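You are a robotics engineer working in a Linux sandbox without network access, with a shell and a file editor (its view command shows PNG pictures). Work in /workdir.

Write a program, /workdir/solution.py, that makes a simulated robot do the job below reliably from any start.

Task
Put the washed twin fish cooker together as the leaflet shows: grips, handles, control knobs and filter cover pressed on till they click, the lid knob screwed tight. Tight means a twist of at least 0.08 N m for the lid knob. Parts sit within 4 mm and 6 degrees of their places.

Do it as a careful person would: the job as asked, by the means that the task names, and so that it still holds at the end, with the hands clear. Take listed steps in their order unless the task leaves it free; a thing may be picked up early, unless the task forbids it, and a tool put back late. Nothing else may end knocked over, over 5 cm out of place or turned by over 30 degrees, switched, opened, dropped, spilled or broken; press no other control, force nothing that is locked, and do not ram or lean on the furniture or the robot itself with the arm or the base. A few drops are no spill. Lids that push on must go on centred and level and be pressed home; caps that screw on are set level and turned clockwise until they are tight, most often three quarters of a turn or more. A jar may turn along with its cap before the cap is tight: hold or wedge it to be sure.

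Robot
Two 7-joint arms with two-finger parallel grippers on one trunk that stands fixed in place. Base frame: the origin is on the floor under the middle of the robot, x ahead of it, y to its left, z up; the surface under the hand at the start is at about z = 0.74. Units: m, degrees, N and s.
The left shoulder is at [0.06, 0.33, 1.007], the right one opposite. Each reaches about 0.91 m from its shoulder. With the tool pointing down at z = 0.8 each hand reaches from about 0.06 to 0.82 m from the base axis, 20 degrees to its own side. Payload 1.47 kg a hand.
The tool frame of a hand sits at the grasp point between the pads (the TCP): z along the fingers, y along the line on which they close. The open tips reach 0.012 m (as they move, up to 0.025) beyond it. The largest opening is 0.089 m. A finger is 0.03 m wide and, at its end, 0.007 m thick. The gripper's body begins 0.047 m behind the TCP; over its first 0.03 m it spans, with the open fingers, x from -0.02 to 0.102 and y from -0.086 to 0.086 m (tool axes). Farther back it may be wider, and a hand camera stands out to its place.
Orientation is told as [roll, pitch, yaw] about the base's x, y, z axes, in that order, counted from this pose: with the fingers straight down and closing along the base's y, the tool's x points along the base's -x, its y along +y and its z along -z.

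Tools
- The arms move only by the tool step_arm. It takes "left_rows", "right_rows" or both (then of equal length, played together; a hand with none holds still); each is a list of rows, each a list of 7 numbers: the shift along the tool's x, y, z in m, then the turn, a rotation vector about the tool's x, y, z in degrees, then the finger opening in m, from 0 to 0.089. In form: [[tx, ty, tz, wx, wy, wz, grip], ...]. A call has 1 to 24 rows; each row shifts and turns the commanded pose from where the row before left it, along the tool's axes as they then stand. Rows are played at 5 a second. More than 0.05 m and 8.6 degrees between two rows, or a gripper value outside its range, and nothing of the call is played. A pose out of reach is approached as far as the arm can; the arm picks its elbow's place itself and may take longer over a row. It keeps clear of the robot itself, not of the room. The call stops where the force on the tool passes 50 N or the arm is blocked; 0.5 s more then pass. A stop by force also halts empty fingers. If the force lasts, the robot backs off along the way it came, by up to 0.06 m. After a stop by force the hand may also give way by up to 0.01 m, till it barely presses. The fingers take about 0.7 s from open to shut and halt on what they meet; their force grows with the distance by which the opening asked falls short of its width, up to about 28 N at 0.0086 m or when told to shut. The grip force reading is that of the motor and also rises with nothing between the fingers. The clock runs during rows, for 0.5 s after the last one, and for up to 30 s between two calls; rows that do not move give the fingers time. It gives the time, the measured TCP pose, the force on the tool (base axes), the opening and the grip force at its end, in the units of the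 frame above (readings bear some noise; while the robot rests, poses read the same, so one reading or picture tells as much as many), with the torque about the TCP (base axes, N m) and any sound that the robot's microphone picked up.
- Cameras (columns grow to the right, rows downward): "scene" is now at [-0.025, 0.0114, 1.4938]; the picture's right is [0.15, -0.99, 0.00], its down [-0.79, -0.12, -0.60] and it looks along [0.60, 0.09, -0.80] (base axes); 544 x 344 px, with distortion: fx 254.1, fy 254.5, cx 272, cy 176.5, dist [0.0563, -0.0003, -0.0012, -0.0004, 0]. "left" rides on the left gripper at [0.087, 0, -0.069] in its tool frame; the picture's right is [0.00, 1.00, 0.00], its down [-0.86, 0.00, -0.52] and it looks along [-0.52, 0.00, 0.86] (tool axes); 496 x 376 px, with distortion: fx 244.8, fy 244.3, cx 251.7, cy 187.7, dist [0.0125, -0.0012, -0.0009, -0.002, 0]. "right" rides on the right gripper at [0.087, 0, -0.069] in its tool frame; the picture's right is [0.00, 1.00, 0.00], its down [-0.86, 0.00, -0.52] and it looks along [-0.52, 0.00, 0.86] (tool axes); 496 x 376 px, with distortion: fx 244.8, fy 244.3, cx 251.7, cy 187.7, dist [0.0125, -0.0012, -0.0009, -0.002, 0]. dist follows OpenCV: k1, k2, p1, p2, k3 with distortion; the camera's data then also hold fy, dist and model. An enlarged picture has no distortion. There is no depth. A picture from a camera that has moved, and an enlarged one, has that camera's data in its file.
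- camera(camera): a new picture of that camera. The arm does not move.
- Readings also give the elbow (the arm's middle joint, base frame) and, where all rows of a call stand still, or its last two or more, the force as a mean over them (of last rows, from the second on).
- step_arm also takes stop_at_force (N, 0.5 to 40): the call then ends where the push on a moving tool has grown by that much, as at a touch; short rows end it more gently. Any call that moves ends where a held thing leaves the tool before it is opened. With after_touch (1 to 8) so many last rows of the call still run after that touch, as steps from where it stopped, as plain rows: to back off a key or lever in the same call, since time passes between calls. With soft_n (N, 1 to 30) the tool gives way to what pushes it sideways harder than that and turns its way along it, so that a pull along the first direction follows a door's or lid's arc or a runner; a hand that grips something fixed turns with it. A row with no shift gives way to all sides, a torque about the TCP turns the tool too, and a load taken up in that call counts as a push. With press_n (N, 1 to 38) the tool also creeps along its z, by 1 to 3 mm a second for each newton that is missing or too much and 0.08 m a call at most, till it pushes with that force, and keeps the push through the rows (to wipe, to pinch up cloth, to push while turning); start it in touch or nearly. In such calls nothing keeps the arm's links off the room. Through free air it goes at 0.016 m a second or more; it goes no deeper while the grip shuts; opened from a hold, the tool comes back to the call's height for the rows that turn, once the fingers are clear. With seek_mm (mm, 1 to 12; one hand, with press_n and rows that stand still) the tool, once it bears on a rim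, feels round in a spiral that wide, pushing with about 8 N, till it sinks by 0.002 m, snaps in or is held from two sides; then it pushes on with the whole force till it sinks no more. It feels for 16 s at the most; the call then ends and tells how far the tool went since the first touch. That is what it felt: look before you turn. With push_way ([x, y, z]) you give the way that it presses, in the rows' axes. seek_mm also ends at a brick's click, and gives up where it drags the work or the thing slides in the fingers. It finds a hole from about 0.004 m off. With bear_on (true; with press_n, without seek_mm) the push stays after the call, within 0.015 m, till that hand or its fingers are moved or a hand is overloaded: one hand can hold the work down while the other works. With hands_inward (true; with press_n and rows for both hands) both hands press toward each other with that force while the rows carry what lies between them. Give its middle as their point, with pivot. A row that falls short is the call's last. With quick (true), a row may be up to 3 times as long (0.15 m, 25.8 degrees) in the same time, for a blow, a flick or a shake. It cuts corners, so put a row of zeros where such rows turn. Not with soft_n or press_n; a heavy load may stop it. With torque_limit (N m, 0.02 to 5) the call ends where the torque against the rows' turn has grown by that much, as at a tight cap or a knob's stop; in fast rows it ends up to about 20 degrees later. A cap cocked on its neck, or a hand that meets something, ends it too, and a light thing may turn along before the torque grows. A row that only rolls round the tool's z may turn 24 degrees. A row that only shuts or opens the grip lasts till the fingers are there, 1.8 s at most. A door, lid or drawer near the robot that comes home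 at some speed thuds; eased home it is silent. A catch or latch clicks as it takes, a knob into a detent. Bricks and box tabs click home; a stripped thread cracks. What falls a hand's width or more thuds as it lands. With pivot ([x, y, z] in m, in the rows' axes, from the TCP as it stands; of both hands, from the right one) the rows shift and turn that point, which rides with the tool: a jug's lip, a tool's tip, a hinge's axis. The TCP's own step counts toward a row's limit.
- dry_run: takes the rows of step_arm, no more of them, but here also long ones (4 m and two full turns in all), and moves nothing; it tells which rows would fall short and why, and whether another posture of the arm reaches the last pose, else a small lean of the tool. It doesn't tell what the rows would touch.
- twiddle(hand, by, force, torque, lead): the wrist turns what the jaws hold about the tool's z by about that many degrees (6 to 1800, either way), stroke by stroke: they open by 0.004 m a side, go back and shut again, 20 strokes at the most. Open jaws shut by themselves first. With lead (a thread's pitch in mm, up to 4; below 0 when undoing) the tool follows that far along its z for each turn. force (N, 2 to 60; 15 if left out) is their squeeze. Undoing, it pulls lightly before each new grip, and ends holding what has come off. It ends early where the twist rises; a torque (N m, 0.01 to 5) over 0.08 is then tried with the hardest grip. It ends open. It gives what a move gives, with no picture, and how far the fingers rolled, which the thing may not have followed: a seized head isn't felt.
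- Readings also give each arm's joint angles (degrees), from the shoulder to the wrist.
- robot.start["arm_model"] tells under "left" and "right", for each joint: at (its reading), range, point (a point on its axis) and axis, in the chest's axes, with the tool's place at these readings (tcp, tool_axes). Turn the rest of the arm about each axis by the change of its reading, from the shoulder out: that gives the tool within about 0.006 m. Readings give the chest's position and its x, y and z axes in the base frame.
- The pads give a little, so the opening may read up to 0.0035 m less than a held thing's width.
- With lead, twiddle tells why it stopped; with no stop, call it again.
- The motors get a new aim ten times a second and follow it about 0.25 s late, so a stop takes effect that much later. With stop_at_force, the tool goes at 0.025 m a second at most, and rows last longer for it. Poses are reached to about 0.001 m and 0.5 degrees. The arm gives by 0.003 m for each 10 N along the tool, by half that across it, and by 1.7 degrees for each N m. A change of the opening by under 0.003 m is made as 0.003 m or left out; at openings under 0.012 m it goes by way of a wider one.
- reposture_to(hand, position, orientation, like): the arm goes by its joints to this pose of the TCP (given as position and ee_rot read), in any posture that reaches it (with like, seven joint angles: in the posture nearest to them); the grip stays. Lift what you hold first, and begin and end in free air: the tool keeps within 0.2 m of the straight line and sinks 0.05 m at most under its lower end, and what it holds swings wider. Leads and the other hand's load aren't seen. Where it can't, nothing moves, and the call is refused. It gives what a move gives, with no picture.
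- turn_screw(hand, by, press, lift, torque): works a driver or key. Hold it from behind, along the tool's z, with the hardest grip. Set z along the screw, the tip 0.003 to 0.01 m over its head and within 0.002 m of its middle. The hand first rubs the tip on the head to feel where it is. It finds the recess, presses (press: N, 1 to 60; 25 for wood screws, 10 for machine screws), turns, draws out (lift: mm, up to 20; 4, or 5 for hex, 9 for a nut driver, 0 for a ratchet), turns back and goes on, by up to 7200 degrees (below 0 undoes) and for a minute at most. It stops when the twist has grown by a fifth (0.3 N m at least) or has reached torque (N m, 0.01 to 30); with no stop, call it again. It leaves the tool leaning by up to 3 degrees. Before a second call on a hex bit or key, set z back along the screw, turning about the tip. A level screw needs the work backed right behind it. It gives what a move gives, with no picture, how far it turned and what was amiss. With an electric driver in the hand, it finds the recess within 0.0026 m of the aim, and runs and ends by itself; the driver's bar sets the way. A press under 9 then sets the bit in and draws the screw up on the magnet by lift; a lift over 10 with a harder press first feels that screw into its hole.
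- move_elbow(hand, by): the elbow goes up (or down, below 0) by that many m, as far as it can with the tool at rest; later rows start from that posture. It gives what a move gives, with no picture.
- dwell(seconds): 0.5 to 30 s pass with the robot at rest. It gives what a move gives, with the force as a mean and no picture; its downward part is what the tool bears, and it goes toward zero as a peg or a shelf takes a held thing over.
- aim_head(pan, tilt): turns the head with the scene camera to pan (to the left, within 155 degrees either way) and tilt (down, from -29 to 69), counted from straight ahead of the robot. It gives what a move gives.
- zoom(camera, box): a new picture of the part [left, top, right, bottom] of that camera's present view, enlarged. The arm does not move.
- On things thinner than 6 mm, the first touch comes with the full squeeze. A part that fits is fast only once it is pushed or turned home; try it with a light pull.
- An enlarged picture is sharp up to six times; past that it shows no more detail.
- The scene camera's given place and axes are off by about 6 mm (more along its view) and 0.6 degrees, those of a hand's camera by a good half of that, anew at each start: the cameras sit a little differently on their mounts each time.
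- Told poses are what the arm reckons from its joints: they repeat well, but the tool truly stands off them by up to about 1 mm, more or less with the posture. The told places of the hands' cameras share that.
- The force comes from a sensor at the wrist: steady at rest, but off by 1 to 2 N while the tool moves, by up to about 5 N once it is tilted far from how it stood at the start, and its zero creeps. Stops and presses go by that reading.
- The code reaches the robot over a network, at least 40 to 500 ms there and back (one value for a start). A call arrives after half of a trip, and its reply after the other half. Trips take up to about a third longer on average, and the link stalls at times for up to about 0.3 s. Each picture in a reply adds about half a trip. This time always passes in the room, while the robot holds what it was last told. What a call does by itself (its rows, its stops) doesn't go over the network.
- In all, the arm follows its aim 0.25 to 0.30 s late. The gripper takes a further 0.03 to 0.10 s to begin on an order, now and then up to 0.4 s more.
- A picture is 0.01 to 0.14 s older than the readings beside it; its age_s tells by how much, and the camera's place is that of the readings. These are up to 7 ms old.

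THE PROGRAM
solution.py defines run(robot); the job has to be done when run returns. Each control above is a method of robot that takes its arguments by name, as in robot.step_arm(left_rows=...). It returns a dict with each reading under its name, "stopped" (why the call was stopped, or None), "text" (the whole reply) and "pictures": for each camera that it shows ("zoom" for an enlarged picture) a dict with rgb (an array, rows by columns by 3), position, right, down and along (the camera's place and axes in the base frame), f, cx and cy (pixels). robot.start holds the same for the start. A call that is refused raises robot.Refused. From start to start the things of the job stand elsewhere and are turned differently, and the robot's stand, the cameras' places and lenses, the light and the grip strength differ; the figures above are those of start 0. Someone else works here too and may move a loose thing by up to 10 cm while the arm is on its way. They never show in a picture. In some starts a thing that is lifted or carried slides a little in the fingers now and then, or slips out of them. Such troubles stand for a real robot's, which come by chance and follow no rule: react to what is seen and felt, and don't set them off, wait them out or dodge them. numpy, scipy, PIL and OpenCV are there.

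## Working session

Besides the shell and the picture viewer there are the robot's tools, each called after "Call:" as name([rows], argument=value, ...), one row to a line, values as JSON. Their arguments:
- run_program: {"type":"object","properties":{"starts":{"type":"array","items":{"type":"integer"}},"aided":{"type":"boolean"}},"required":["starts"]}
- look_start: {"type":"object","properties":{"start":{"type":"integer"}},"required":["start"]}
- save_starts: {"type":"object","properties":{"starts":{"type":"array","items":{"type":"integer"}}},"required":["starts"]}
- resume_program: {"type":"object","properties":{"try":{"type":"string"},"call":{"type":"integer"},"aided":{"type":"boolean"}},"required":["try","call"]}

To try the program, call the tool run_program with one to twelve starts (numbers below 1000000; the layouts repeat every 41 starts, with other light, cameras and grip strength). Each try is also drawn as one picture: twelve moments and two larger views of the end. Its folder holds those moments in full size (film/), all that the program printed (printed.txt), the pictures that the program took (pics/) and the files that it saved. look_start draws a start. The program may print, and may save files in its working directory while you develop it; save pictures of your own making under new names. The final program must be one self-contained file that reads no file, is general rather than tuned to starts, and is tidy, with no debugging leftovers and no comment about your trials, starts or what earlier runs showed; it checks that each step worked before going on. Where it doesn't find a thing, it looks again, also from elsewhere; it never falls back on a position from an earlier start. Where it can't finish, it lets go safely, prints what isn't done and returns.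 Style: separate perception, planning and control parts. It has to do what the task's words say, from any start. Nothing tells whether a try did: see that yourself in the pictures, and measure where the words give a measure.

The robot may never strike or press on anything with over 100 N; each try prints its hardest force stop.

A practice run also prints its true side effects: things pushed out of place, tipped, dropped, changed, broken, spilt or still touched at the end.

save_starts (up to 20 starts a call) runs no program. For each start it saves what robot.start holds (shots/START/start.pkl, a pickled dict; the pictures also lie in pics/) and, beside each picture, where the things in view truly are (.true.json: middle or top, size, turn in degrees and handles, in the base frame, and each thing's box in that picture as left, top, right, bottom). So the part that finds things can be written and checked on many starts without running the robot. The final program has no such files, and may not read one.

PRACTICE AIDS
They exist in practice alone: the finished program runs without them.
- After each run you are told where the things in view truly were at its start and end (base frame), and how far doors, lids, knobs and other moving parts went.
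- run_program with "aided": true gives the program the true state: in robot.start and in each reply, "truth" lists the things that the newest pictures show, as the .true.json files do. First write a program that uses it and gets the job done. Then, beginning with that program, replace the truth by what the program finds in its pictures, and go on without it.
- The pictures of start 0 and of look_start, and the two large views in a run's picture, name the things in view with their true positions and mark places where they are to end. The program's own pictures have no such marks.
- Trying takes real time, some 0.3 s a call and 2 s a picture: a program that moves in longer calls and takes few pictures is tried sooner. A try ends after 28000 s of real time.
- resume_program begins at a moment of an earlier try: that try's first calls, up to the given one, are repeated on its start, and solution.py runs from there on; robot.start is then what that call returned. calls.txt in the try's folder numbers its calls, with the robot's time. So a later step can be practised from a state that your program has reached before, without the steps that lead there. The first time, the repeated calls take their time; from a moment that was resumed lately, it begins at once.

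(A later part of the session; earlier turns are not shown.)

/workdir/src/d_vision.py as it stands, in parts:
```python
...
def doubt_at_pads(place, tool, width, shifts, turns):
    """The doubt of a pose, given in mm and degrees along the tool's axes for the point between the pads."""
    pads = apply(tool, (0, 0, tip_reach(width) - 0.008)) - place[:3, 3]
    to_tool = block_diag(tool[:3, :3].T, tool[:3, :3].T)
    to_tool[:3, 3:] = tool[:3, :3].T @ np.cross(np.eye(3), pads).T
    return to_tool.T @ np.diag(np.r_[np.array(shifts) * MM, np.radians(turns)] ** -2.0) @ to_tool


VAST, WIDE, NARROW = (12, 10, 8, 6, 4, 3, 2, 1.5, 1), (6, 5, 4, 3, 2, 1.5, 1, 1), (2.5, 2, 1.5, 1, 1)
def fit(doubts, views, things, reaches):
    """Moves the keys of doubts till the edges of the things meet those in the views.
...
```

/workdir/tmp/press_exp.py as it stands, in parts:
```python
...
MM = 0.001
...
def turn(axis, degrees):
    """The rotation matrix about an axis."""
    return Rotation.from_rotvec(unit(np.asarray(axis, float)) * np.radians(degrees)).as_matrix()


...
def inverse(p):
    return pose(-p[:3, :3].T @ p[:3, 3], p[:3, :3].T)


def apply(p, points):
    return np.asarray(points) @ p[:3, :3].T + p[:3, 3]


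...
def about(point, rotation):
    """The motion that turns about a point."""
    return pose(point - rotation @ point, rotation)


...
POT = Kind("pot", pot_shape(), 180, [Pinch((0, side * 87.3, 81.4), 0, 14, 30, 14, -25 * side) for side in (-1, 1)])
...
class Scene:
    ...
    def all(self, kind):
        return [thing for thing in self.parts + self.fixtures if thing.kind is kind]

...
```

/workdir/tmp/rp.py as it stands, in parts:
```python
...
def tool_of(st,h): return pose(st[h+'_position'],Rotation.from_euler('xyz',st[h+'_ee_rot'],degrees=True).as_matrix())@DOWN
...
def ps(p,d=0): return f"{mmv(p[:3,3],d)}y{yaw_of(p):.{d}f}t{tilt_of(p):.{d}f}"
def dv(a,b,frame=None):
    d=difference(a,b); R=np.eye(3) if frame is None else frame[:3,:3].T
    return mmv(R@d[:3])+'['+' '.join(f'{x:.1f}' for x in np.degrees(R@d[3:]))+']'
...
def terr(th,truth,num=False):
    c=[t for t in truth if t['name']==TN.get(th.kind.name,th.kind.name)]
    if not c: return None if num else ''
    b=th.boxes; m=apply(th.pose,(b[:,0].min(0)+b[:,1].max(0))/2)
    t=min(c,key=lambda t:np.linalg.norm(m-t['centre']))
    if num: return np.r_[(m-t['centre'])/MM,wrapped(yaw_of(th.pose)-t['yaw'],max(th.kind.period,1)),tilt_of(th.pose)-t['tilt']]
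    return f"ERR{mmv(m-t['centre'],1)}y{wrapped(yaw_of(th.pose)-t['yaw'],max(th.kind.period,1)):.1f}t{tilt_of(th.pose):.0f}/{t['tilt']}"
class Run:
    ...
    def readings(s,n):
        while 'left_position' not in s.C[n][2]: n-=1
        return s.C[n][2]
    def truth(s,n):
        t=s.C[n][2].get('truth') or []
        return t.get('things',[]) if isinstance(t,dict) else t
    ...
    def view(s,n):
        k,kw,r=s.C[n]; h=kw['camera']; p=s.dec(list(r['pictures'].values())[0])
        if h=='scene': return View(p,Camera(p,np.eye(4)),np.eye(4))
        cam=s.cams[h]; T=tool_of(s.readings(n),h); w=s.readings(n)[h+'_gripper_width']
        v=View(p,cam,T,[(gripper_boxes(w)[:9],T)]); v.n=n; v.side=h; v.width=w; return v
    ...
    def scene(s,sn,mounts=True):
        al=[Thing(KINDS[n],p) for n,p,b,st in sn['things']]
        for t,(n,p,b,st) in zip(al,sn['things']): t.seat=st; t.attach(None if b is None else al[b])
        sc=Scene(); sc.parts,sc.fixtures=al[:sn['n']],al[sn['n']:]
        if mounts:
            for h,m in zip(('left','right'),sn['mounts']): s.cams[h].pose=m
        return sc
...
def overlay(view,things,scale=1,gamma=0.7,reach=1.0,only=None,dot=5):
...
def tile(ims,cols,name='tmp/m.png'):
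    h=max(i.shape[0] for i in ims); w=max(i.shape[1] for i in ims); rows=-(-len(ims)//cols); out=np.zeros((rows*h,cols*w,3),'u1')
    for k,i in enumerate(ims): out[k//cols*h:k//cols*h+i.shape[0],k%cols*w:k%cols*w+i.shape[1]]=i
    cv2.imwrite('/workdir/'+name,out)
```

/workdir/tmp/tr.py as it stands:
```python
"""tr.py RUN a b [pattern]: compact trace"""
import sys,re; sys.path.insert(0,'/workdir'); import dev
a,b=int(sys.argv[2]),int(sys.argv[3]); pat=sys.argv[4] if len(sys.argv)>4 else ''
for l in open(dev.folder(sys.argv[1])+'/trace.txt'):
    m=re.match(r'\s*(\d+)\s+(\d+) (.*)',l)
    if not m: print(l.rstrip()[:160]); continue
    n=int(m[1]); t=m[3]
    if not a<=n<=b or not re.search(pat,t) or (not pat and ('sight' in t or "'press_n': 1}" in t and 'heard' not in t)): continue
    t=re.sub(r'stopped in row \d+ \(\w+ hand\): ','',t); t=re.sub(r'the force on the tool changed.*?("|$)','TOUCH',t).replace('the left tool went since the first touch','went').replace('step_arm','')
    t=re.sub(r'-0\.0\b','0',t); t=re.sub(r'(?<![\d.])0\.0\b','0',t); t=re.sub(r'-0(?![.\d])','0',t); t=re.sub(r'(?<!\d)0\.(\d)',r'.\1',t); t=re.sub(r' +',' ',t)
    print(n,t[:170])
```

```bash
cd /workdir; python tmp/tr.py 024_start4 183 205 | head -30; echo; python tmp/tr.py 023 163 189 | head -20; python - <<'E'
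import sys; sys.path.insert(0,'tmp')
from rp import *
for run,a,b in (('024_start0',168,186),('024_start4',186,203)):
    R=Run(run)
    for n in range(a,b):
        k,kw,r=R.C[n]
        if 'left_position' in r and k=='step_arm': print(n,len(kw['left_rows']),ps(tool_of(r,'left'),1),r['left_wrist_force'],r['left_moment'],r['left_gripper_width'])
        else: print(n,k,[(t['name'][-7:],t['centre'],t['yaw'],t['tilt']) for t in R.truth(n) if t['name'][-3:] in('pot','ing')])
E
```

```text
185  gripped 14.1 27.7 [-.3, -.3, -.7]
189  load .53 (-3.5 0 2.6)[-.1 -.2 0] ERR(-3 5 1)y1t0/2
195  > (475.5 130.0 889.2) F [1.1, 1.9, -5.7] w 14.1 ["TOUCH]
195  landed False (-1.0 -2.2 26.3)[-.1 .3 -.1]
196  > {'press_n': 8, 'seek_mm': 5} (478.7 129.6 866.4) F [3.2, .4, -.9] w 15.6 ['went: [.0036, .003, -.0049]']
197  landed True (1.1 4.1 11.2)[3.5 -.5 1.7]
202  gauge housing .76 (4.3 1.8 0)[0 0 -.9]ERR(0 1 0)y1t0/0
202  gauge pot .78 (.1 0 0)[0 0 0]ERR(0 0 0)y0t0/0 seat (.1 0 0)[0 0 0]
205  gauge housing .57 (-.3 -.2 0)[0 0 .1]ERR(-1 0 0)y1t0/0
205  gauge pot .87 (-.1 -.1 0)[0 0 0]ERR(0 0 0)y0t0/0 seat (.1 -.1 0)[0 0 0]
205 STEP 4 heater real 409s
205  plan left FINAL hold (0 88 122)y0t180 tilt 0 open 70/48 to (516 264 772)y-16t0 .4s

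166  gripped 14.0 27.9 [.2, .8, 1.5]
170  load .56 (-4.1 .6 2.3)[-.3 -.6 -.6] ERR(2 4 1)y0t0/2
170  gauge housing .72 (-.8 -.2 0)[0 0 -.2]ERR(0 -1 0)y0t0/0
176  > (510.5 247.5 889.4) F [-.7, .1, -3.2] w 14.0 ["TOUCH]
176  landed False (-.2 -.7 25.0)[.2 .1 0]
180  > (510.3 247.5 890.3) F [3.5, .3, -4.2] w 14.5 ["TOUCH]
180  landed False (-.3 .1 26.9)[.8 .1 0]
181  > {'press_n': 8, 'seek_mm': 5} (509.0 247.2 868.2) F [0, -.4, -1.7] w 14.0 ['went: [-.0017, -.0005, -.0216]', 'it sank and bears again, or is held from two sides; the co
181  landed True (0 1.4 7.4)[2.4 .1 0]
182  gauge housing .00 (0 0 0)[0 0 0]ERR(1 -1 0)y0t0/0
182  gauge pot .65 (3.0 4.5 0)[0 -.1 .5]ERR(1 5 7)y1t3/0 seat (-4.1 5.0 7.4)[2.4 .2 .4]
184  > (506.3 244.4 869.1) F [.9, .3, -3.5] w 14.0 ["TOUCH]
189  gauge housing .73 (-1.3 -1.0 0)[0 0 -.1]ERR(-1 -2 0)y0t0/0
189  gauge pot .78 (-.3 -.4 -.1)[0 0 0]ERR(0 2 -1)y0t0/0 seat (.4 -.3 -.1)[0 0 0]
189 STEP 4 heater real 298s
189  plan left FINAL hold (0 88 122)y180t180 tilt 0 open 70/48 to (645 267 772)y-82t0 .4s
168 1 (601.8 763.7 845.7)y6.2t154.9 [-0.9, -0.3, 0.7] [-0.04, -0.15, 0.01] 0.0135
169 10 (601.9 764.4 1011.2)y6.2t155.1 [-0.3, 0.9, -4.5] [-0.59, -0.09, -0.03] 0.0135
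170 14 (620.0 494.2 1009.7)y-34.0t155.0 [-0.5, 0.2, -4.2] [-0.46, 0.22, -0.03] 0.0135
171 14 (507.8 252.3 1011.2)y-81.8t154.6 [-0.7, 0.2, -4.9] [-0.05, 0.38, 0.01] 0.0135
172 camera [('housing', [0.628, 0.261, 0.802], -82.0, 0), ('oil pot', [0.6, 0.265, 0.961], 98.0, 1)]
173 2 (504.2 245.7 1014.8)y-82.1t154.6 [-0.9, -0.2, -5.2] [-0.03, 0.33, 0.01] 0.0135
174 2 (505.5 246.5 1015.1)y-82.0t154.3 [-1.0, -0.2, -5.2] [-0.04, 0.32, 0.01] 0.0135
175 2 (504.6 246.0 1014.7)y-81.9t154.3 [-1.1, -0.1, -5.6] [-0.04, 0.3, 0.01] 0.0135
176 14 (506.1 245.8 910.1)y-81.8t154.5 [-0.7, -0.2, -4.9] [0.0, 0.38, 0.07] 0.0135
177 14 (510.1 250.3 905.6)y-81.7t178.6 [5.5, 0.6, -3.6] [0.13, -0.14, -0.1] 0.0145
178 21 (510.1 249.7 890.7)y-81.8t178.3 [2.1, 0.1, -4.2] [0.0, 0.24, -0.02] 0.014
179 4 (505.5 251.4 868.0)y-81.6t173.6 [-0.4, 0.0, -1.9] [-0.02, 0.18, 0.03] 0.014
180 6 (505.5 251.4 870.1)y-81.8t173.4 [-0.2, 0.3, -2.8] [-0.18, 0.07, 0.13] 0.0145
181 1 (505.6 251.3 870.2)y-81.8t173.9 [-0.4, -0.3, 0.2] [0.03, -0.06, 0.0] 0.0215
182 3 (500.9 249.8 914.9)y-81.9t173.9 [0.2, -0.1, 0.1] [0.01, 0.02, 0.0] 0.0215
183 2 (501.6 251.1 914.6)y-81.8t173.9 [-0.4, -0.3, 0.0] [0.04, -0.07, 0.0] 0.0215
184 2 (500.3 251.0 914.9)y-81.8t173.9 [-0.3, -0.1, 0.2] [0.02, -0.04, 0.0] 0.0215
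185 camera [('housing', [0.628, 0.261, 0.802], -82.0, 0), ('oil pot', [0.6, 0.264, 0.818], 98.0, 0)]
186 10 (492.8 773.5 1010.2)y-18.0t155.8 [-0.3, -0.1, -6.2] [-0.38, 0.1, -0.02] 0.0136
187 17 (594.3 447.3 1006.9)y-16.6t154.4 [-0.5, 0.1, -6.0] [-0.41, 0.06, -0.03] 0.0136
188 17 (477.1 128.5 1011.6)y-14.6t155.1 [-0.1, -0.1, -6.0] [-0.38, 0.1, 0.0] 0.0136
189 camera [('housing', [0.512, 0.244, 0.802], -15.0, 0), ('oil pot', [0.501, 0.218, 0.961], -15.0, 2)]
190 2 (478.1 125.9 1012.4)y-15.2t155.5 [-0.6, 0.1, -5.6] [-0.43, 0.04, -0.03] 0.0136
191 2 (478.6 126.1 1011.7)y-15.2t155.2 [-0.5, -0.2, -5.9] [-0.38, 0.06, -0.02] 0.0136
192 2 (477.6 127.0 1012.1)y-14.7t154.9 [-0.4, -0.2, -5.9] [-0.37, 0.06, -0.02] 0.0136
193 14 (477.7 125.8 906.7)y-15.1t155.2 [-0.5, -0.3, -6.0] [-0.36, 0.05, -0.01] 0.0136
194 14 (476.0 131.2 902.3)y-14.9t179.0 [2.0, 4.8, -3.8] [0.18, 0.05, -0.14] 0.0141
195 21 (475.5 130.0 889.2)y-14.9t179.0 [1.1, 1.9, -5.7] [-0.11, 0.12, -0.03] 0.0141
196 4 (478.7 129.6 866.4)y-13.4t175.0 [3.2, 0.4, -0.9] [0.09, 0.23, -0.93] 0.0156
197 6 (479.1 129.6 868.1)y-13.2t175.4 [0.8, -1.5, -3.3] [0.24, 0.34, -0.86] 0.0156
198 1 (479.2 129.8 868.3)y-11.7t176.2 [0.1, -0.6, -0.1] [0.1, 0.02, 0.0] 0.0216
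199 3 (477.0 127.5 912.8)y-11.7t176.2 [0.3, -0.3, -0.1] [0.06, 0.04, -0.01] 0.0216
200 2 (478.3 126.7 913.3)y-11.7t176.2 [0.1, -0.5, 0.0] [0.08, 0.01, 0.0] 0.0216
201 2 (478.3 128.0 913.1)y-11.7t176.2 [0.1, -0.4, -0.2] [0.06, 0.01, -0.01] 0.0216
202 camera [('housing', [0.518, 0.246, 0.802], -17.0, 0), ('oil pot', [0.504, 0.222, 0.818], -16.0, 0)]
```

```bash
cd /workdir/tmp; cat > g3.py <<'E'
from rp import *
ims=[]
for run,n,ng in (('024_start0',172,168),('024_start4',189,185),('023',170,166)):
    R=Run(run); i=[k for k,l in enumerate(R.looks) if l[1]==n and 'load' in l[0]][0]
    S=R.scene(R.looks[i][3]); before=R.scene([l for l in R.looks if l[1]<=ng][-1][3],False).all(POT)[0].pose
    pot=S.all(POT)[0]; v=R.view(n); T=v.carrier; off=inverse(tool_of(R.readings(ng),'left'))@before
    p0=T@off; pot.pose=p0; print(run,'raw',terr(pot,R.truth(n)))
    for name,sh,tu,re in (('firm',(.1,.1,.1),(.1,.1,.1),NARROW),('firm sag',(.1,.1,.1),(1.5,.1,.1),WIDE),('loose',(3,.5,3),(1,5,1),WIDE),('loose2',(3,.5,3),(2,5,1),WIDE),('loose2 vast',(3,.5,3),(2,5,1),VAST)):
        pot.pose=p0; s=fit({pot:doubt_at_pads(p0,T,v.width,sh,tu)},[v],S.parts,re)[pot]; print('  ',name,f'{s:.2f}',dv(pot.pose,p0,T),terr(pot,R.truth(n)))
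        if name in('firm sag','loose2'): ims.append(overlay(v,S.parts,1.2,only=[pot],dot=7))
tile(ims[::2]+ims[1::2],3)
E
python g3.py
```

```text
024_start0 raw ERR(1.9 0.6 3.0)y0.2t0/1
   firm 0.35 (-0.0 -0.1 -0.0)[0.0 0.0 -0.1] ERR(1.9 0.6 3.1)y0.2t0/1
   firm sag 0.39 (-0.1 0.7 0.3)[-0.4 -0.0 -0.1] ERR(1.7 0.6 2.4)y0.2t0/1
   loose 0.54 (-3.7 -0.3 2.3)[-0.0 -0.5 -0.3] ERR(2.6 4.1 1.1)y0.7t0/1
   loose2 0.54 (-3.7 -0.3 2.3)[-0.0 -0.5 -0.3] ERR(2.6 4.1 1.1)y0.7t0/1
   loose2 vast 0.69 (-4.9 0.8 5.4)[-0.6 -0.2 -0.2] ERR(3.3 5.7 -2.2)y0.5t0/1
024_start4 raw ERR(-0.2 2.6 3.8)y0.6t0/2
   firm 0.36 (-0.0 -0.1 -0.0)[0.0 0.0 -0.0] ERR(-0.2 2.6 3.9)y0.6t0/2
   firm sag 0.40 (-0.1 0.8 0.4)[-0.4 -0.0 -0.1] ERR(-0.3 2.4 3.1)y0.6t0/2
   loose 0.52 (-3.8 -0.0 2.6)[-0.1 -0.2 0.0] ERR(-3.4 4.6 1.4)y0.7t0/2
   loose2 0.52 (-3.8 -0.0 2.6)[-0.1 -0.2 0.0] ERR(-3.4 4.6 1.4)y0.7t0/2
   loose2 vast 0.44 (-1.4 0.2 3.1)[-0.2 1.6 -0.2] ERR(-2.6 4.5 1.0)y0.1t1/2
023 raw ERR(1.9 -0.1 3.3)y-0.8t0/2
   firm 0.37 (-0.1 -0.1 -0.0)[0.0 -0.0 -0.1] ERR(1.9 0.1 3.4)y-0.7t0/2
   firm sag 0.39 (-0.0 1.3 0.6)[-0.7 0.0 -0.0] ERR(1.5 -0.1 2.2)y-0.7t0/2
   loose 0.56 (-4.1 0.6 2.3)[-0.3 -0.6 -0.6] ERR(2.0 3.8 0.9)y0.0t0/2
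   loose2 0.56 (-4.1 0.7 2.3)[-0.3 -0.6 -0.6] ERR(2.0 3.9 0.9)y0.0t0/2
   loose2 vast 0.55 (2.7 8.5 -5.4)[-4.1 0.0 0.2] ERR(-4.0 -3.8 4.5)y-0.9t4/2
```

View /workdir/tmp/m.png

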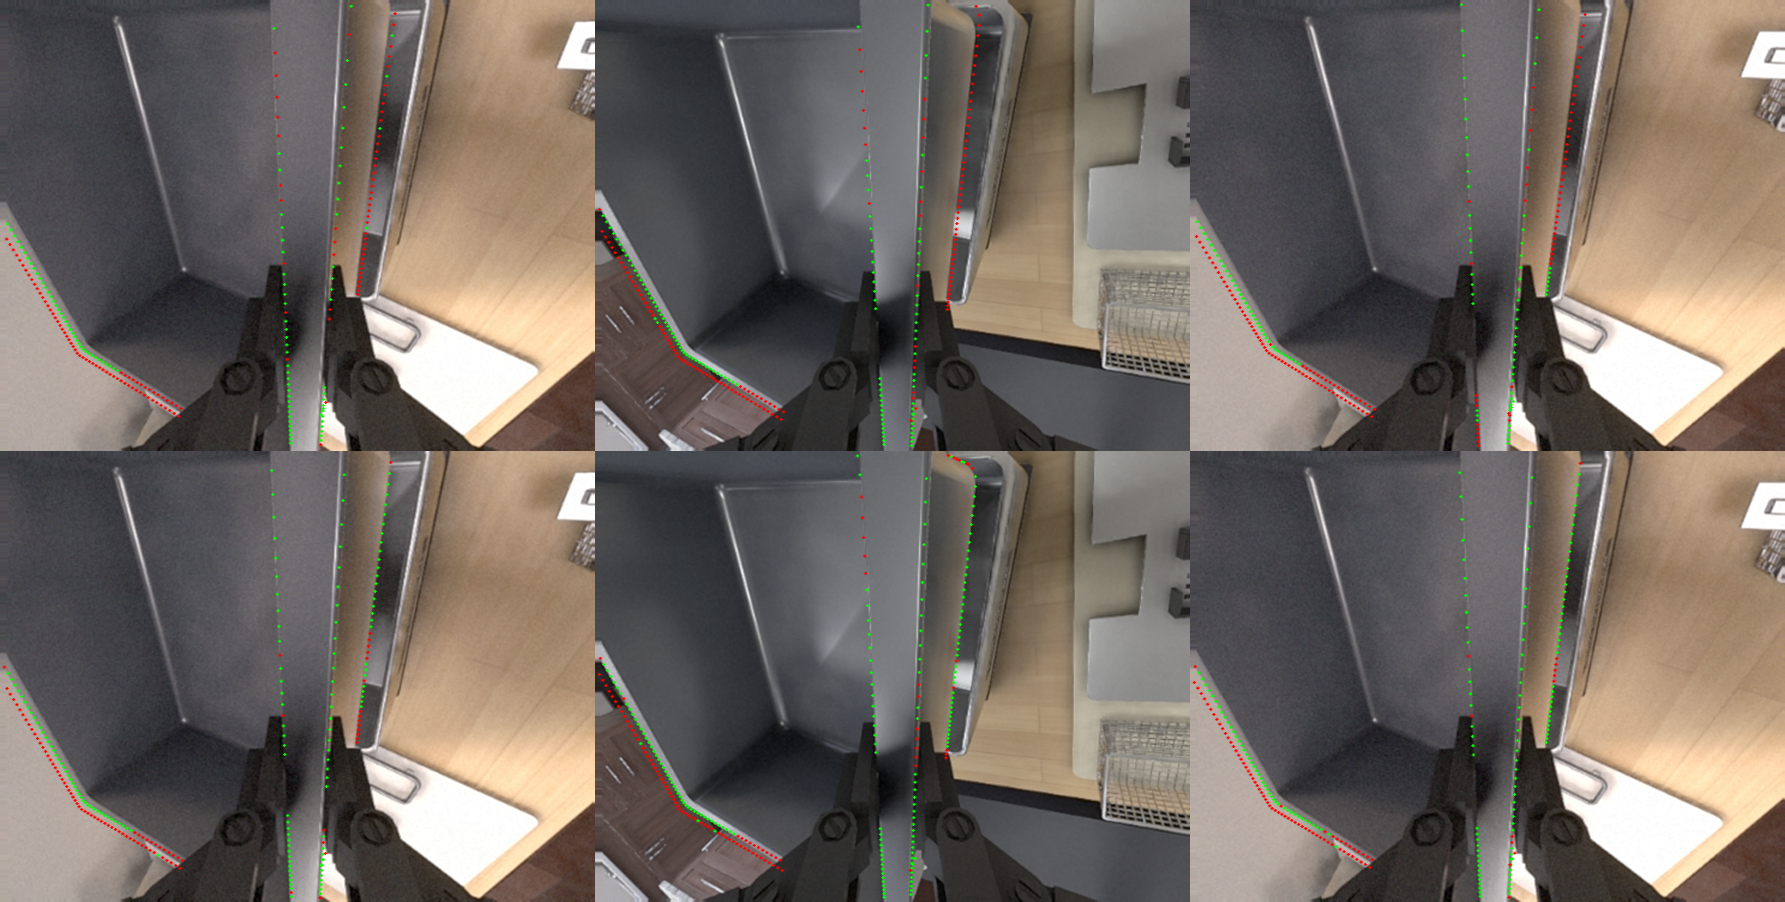

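```bash
cd /workdir/tmp; cat > g3.py <<'E'
from rp import *
ims=[]
for run,n,ng in (('024_start0',172,168),('024_start4',189,185),('023',170,166)):
    R=Run(run); i=[k for k,l in enumerate(R.looks) if l[1]==n and 'load' in l[0]][0]
    S=R.scene(R.looks[i][3]); before=R.scene([l for l in R.looks if l[1]<=ng][-1][3],False).all(POT)[0].pose
    pot=S.all(POT)[0]; v=R.view(n); T=v.carrier; off=inverse(tool_of(R.readings(ng),'left'))@before
    p0=T@off; pot.pose=p0; print(run,'raw',terr(pot,R.truth(n)))
    side=np.sign(apply(inverse(p0),T[:3,3])[1])
    for sag in (1,2,3):
      p1=p0@about(np.array([0,side*103,98])*MM,turn((1,0,0),side*sag)); pot.pose=p1; e=terr(pot,R.truth(n))
      for name,sh,tu,re in (('firm',(.1,.1,.1),(.1,.1,.1),NARROW),('loose',(3,.5,3),(1,5,1),WIDE)):
        pot.pose=p1; s=fit({pot:doubt_at_pads(p0,T,v.width,sh,tu)},[v],S.parts,re)[pot]; print('  ',sag,name,f'{s:.2f}',dv(pot.pose,p1,T),terr(pot,R.truth(n)))
        if sag==2: ims.append(overlay(v,S.parts,1.2,only=[pot],dot=7))
tile(ims[::2]+ims[1::2],3)
E
python g3.py
```

```text
024_start0 raw ERR(1.9 0.6 3.0)y0.2t0/1
   1 firm 0.62 (-0.1 0.4 0.2)[-0.2 -0.0 -0.1] ERR(0.9 0.5 0.8)y0.2t1/1
   1 loose 0.70 (-5.0 -1.3 4.6)[0.4 -0.1 -0.2] ERR(3.1 5.7 -2.4)y0.4t0/1
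   2 firm 0.66 (-0.0 -0.2 -0.1)[0.1 -0.0 -0.0] ERR(0.3 0.4 -0.4)y0.2t2/1
   2 loose 0.70 (-0.5 -1.3 0.2)[0.4 -0.2 -0.4] ERR(1.0 0.9 -0.2)y0.6t1/1
   3 firm 0.39 (0.0 -0.1 -0.0)[0.1 0.0 -0.0] ERR(-0.7 0.2 -2.2)y0.2t3/1
   3 loose 0.45 (1.3 -1.3 0.8)[0.4 -0.1 -0.4] ERR(0.6 -0.9 -2.4)y0.5t2/1
024_start4 raw ERR(-0.2 2.6 3.8)y0.6t0/2
   1 firm 0.36 (-0.1 -0.2 -0.1)[0.1 -0.0 0.0] ERR(-0.4 1.8 2.2)y0.6t1/2
   1 loose 0.55 (4.4 -2.2 1.7)[0.9 0.5 0.1] ERR(4.0 2.6 1.5)y0.3t0/2
   2 firm 0.63 (0.0 -0.1 -0.1)[0.1 0.0 -0.0] ERR(-0.6 0.9 0.4)y0.6t2/2
   2 loose 0.73 (-3.9 -3.0 4.1)[1.3 -0.1 0.0] ERR(-3.5 5.1 -2.2)y0.6t1/2
   3 firm 0.39 (0.1 -0.0 0.0)[-0.0 0.0 -0.0] ERR(-0.8 0.0 -1.5)y0.6t3/2
   3 loose 0.40 (0.7 -0.5 0.8)[0.1 -0.1 -0.1] ERR(-0.0 0.5 -2.0)y0.7t3/2
023 raw ERR(1.9 -0.1 3.3)y-0.8t0/2
   1 firm 0.31 (-0.0 -0.1 -0.0)[0.0 -0.0 -0.0] ERR(1.1 -0.1 1.6)y-0.8t1/2
   1 loose 0.60 (3.0 -1.6 1.5)[0.7 -0.0 -0.5] ERR(2.9 -2.8 0.9)y-0.3t0/2
   2 firm 0.64 (-0.2 -0.0 -0.0)[0.0 -0.0 -0.1] ERR(0.2 -0.1 -0.2)y-0.7t2/2
   2 loose 0.74 (-5.5 -2.5 3.8)[1.1 -0.3 -0.4] ERR(2.2 5.5 -2.6)y-0.2t1/2
   3 firm 0.39 (-0.0 0.0 0.0)[-0.0 0.0 -0.1] ERR(-0.7 -0.4 -2.1)y-0.7t3/2
   3 loose 0.50 (1.1 3.0 -5.2)[-1.5 0.1 -0.1] ERR(-4.2 -2.0 1.3)y-0.7t4/2
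```

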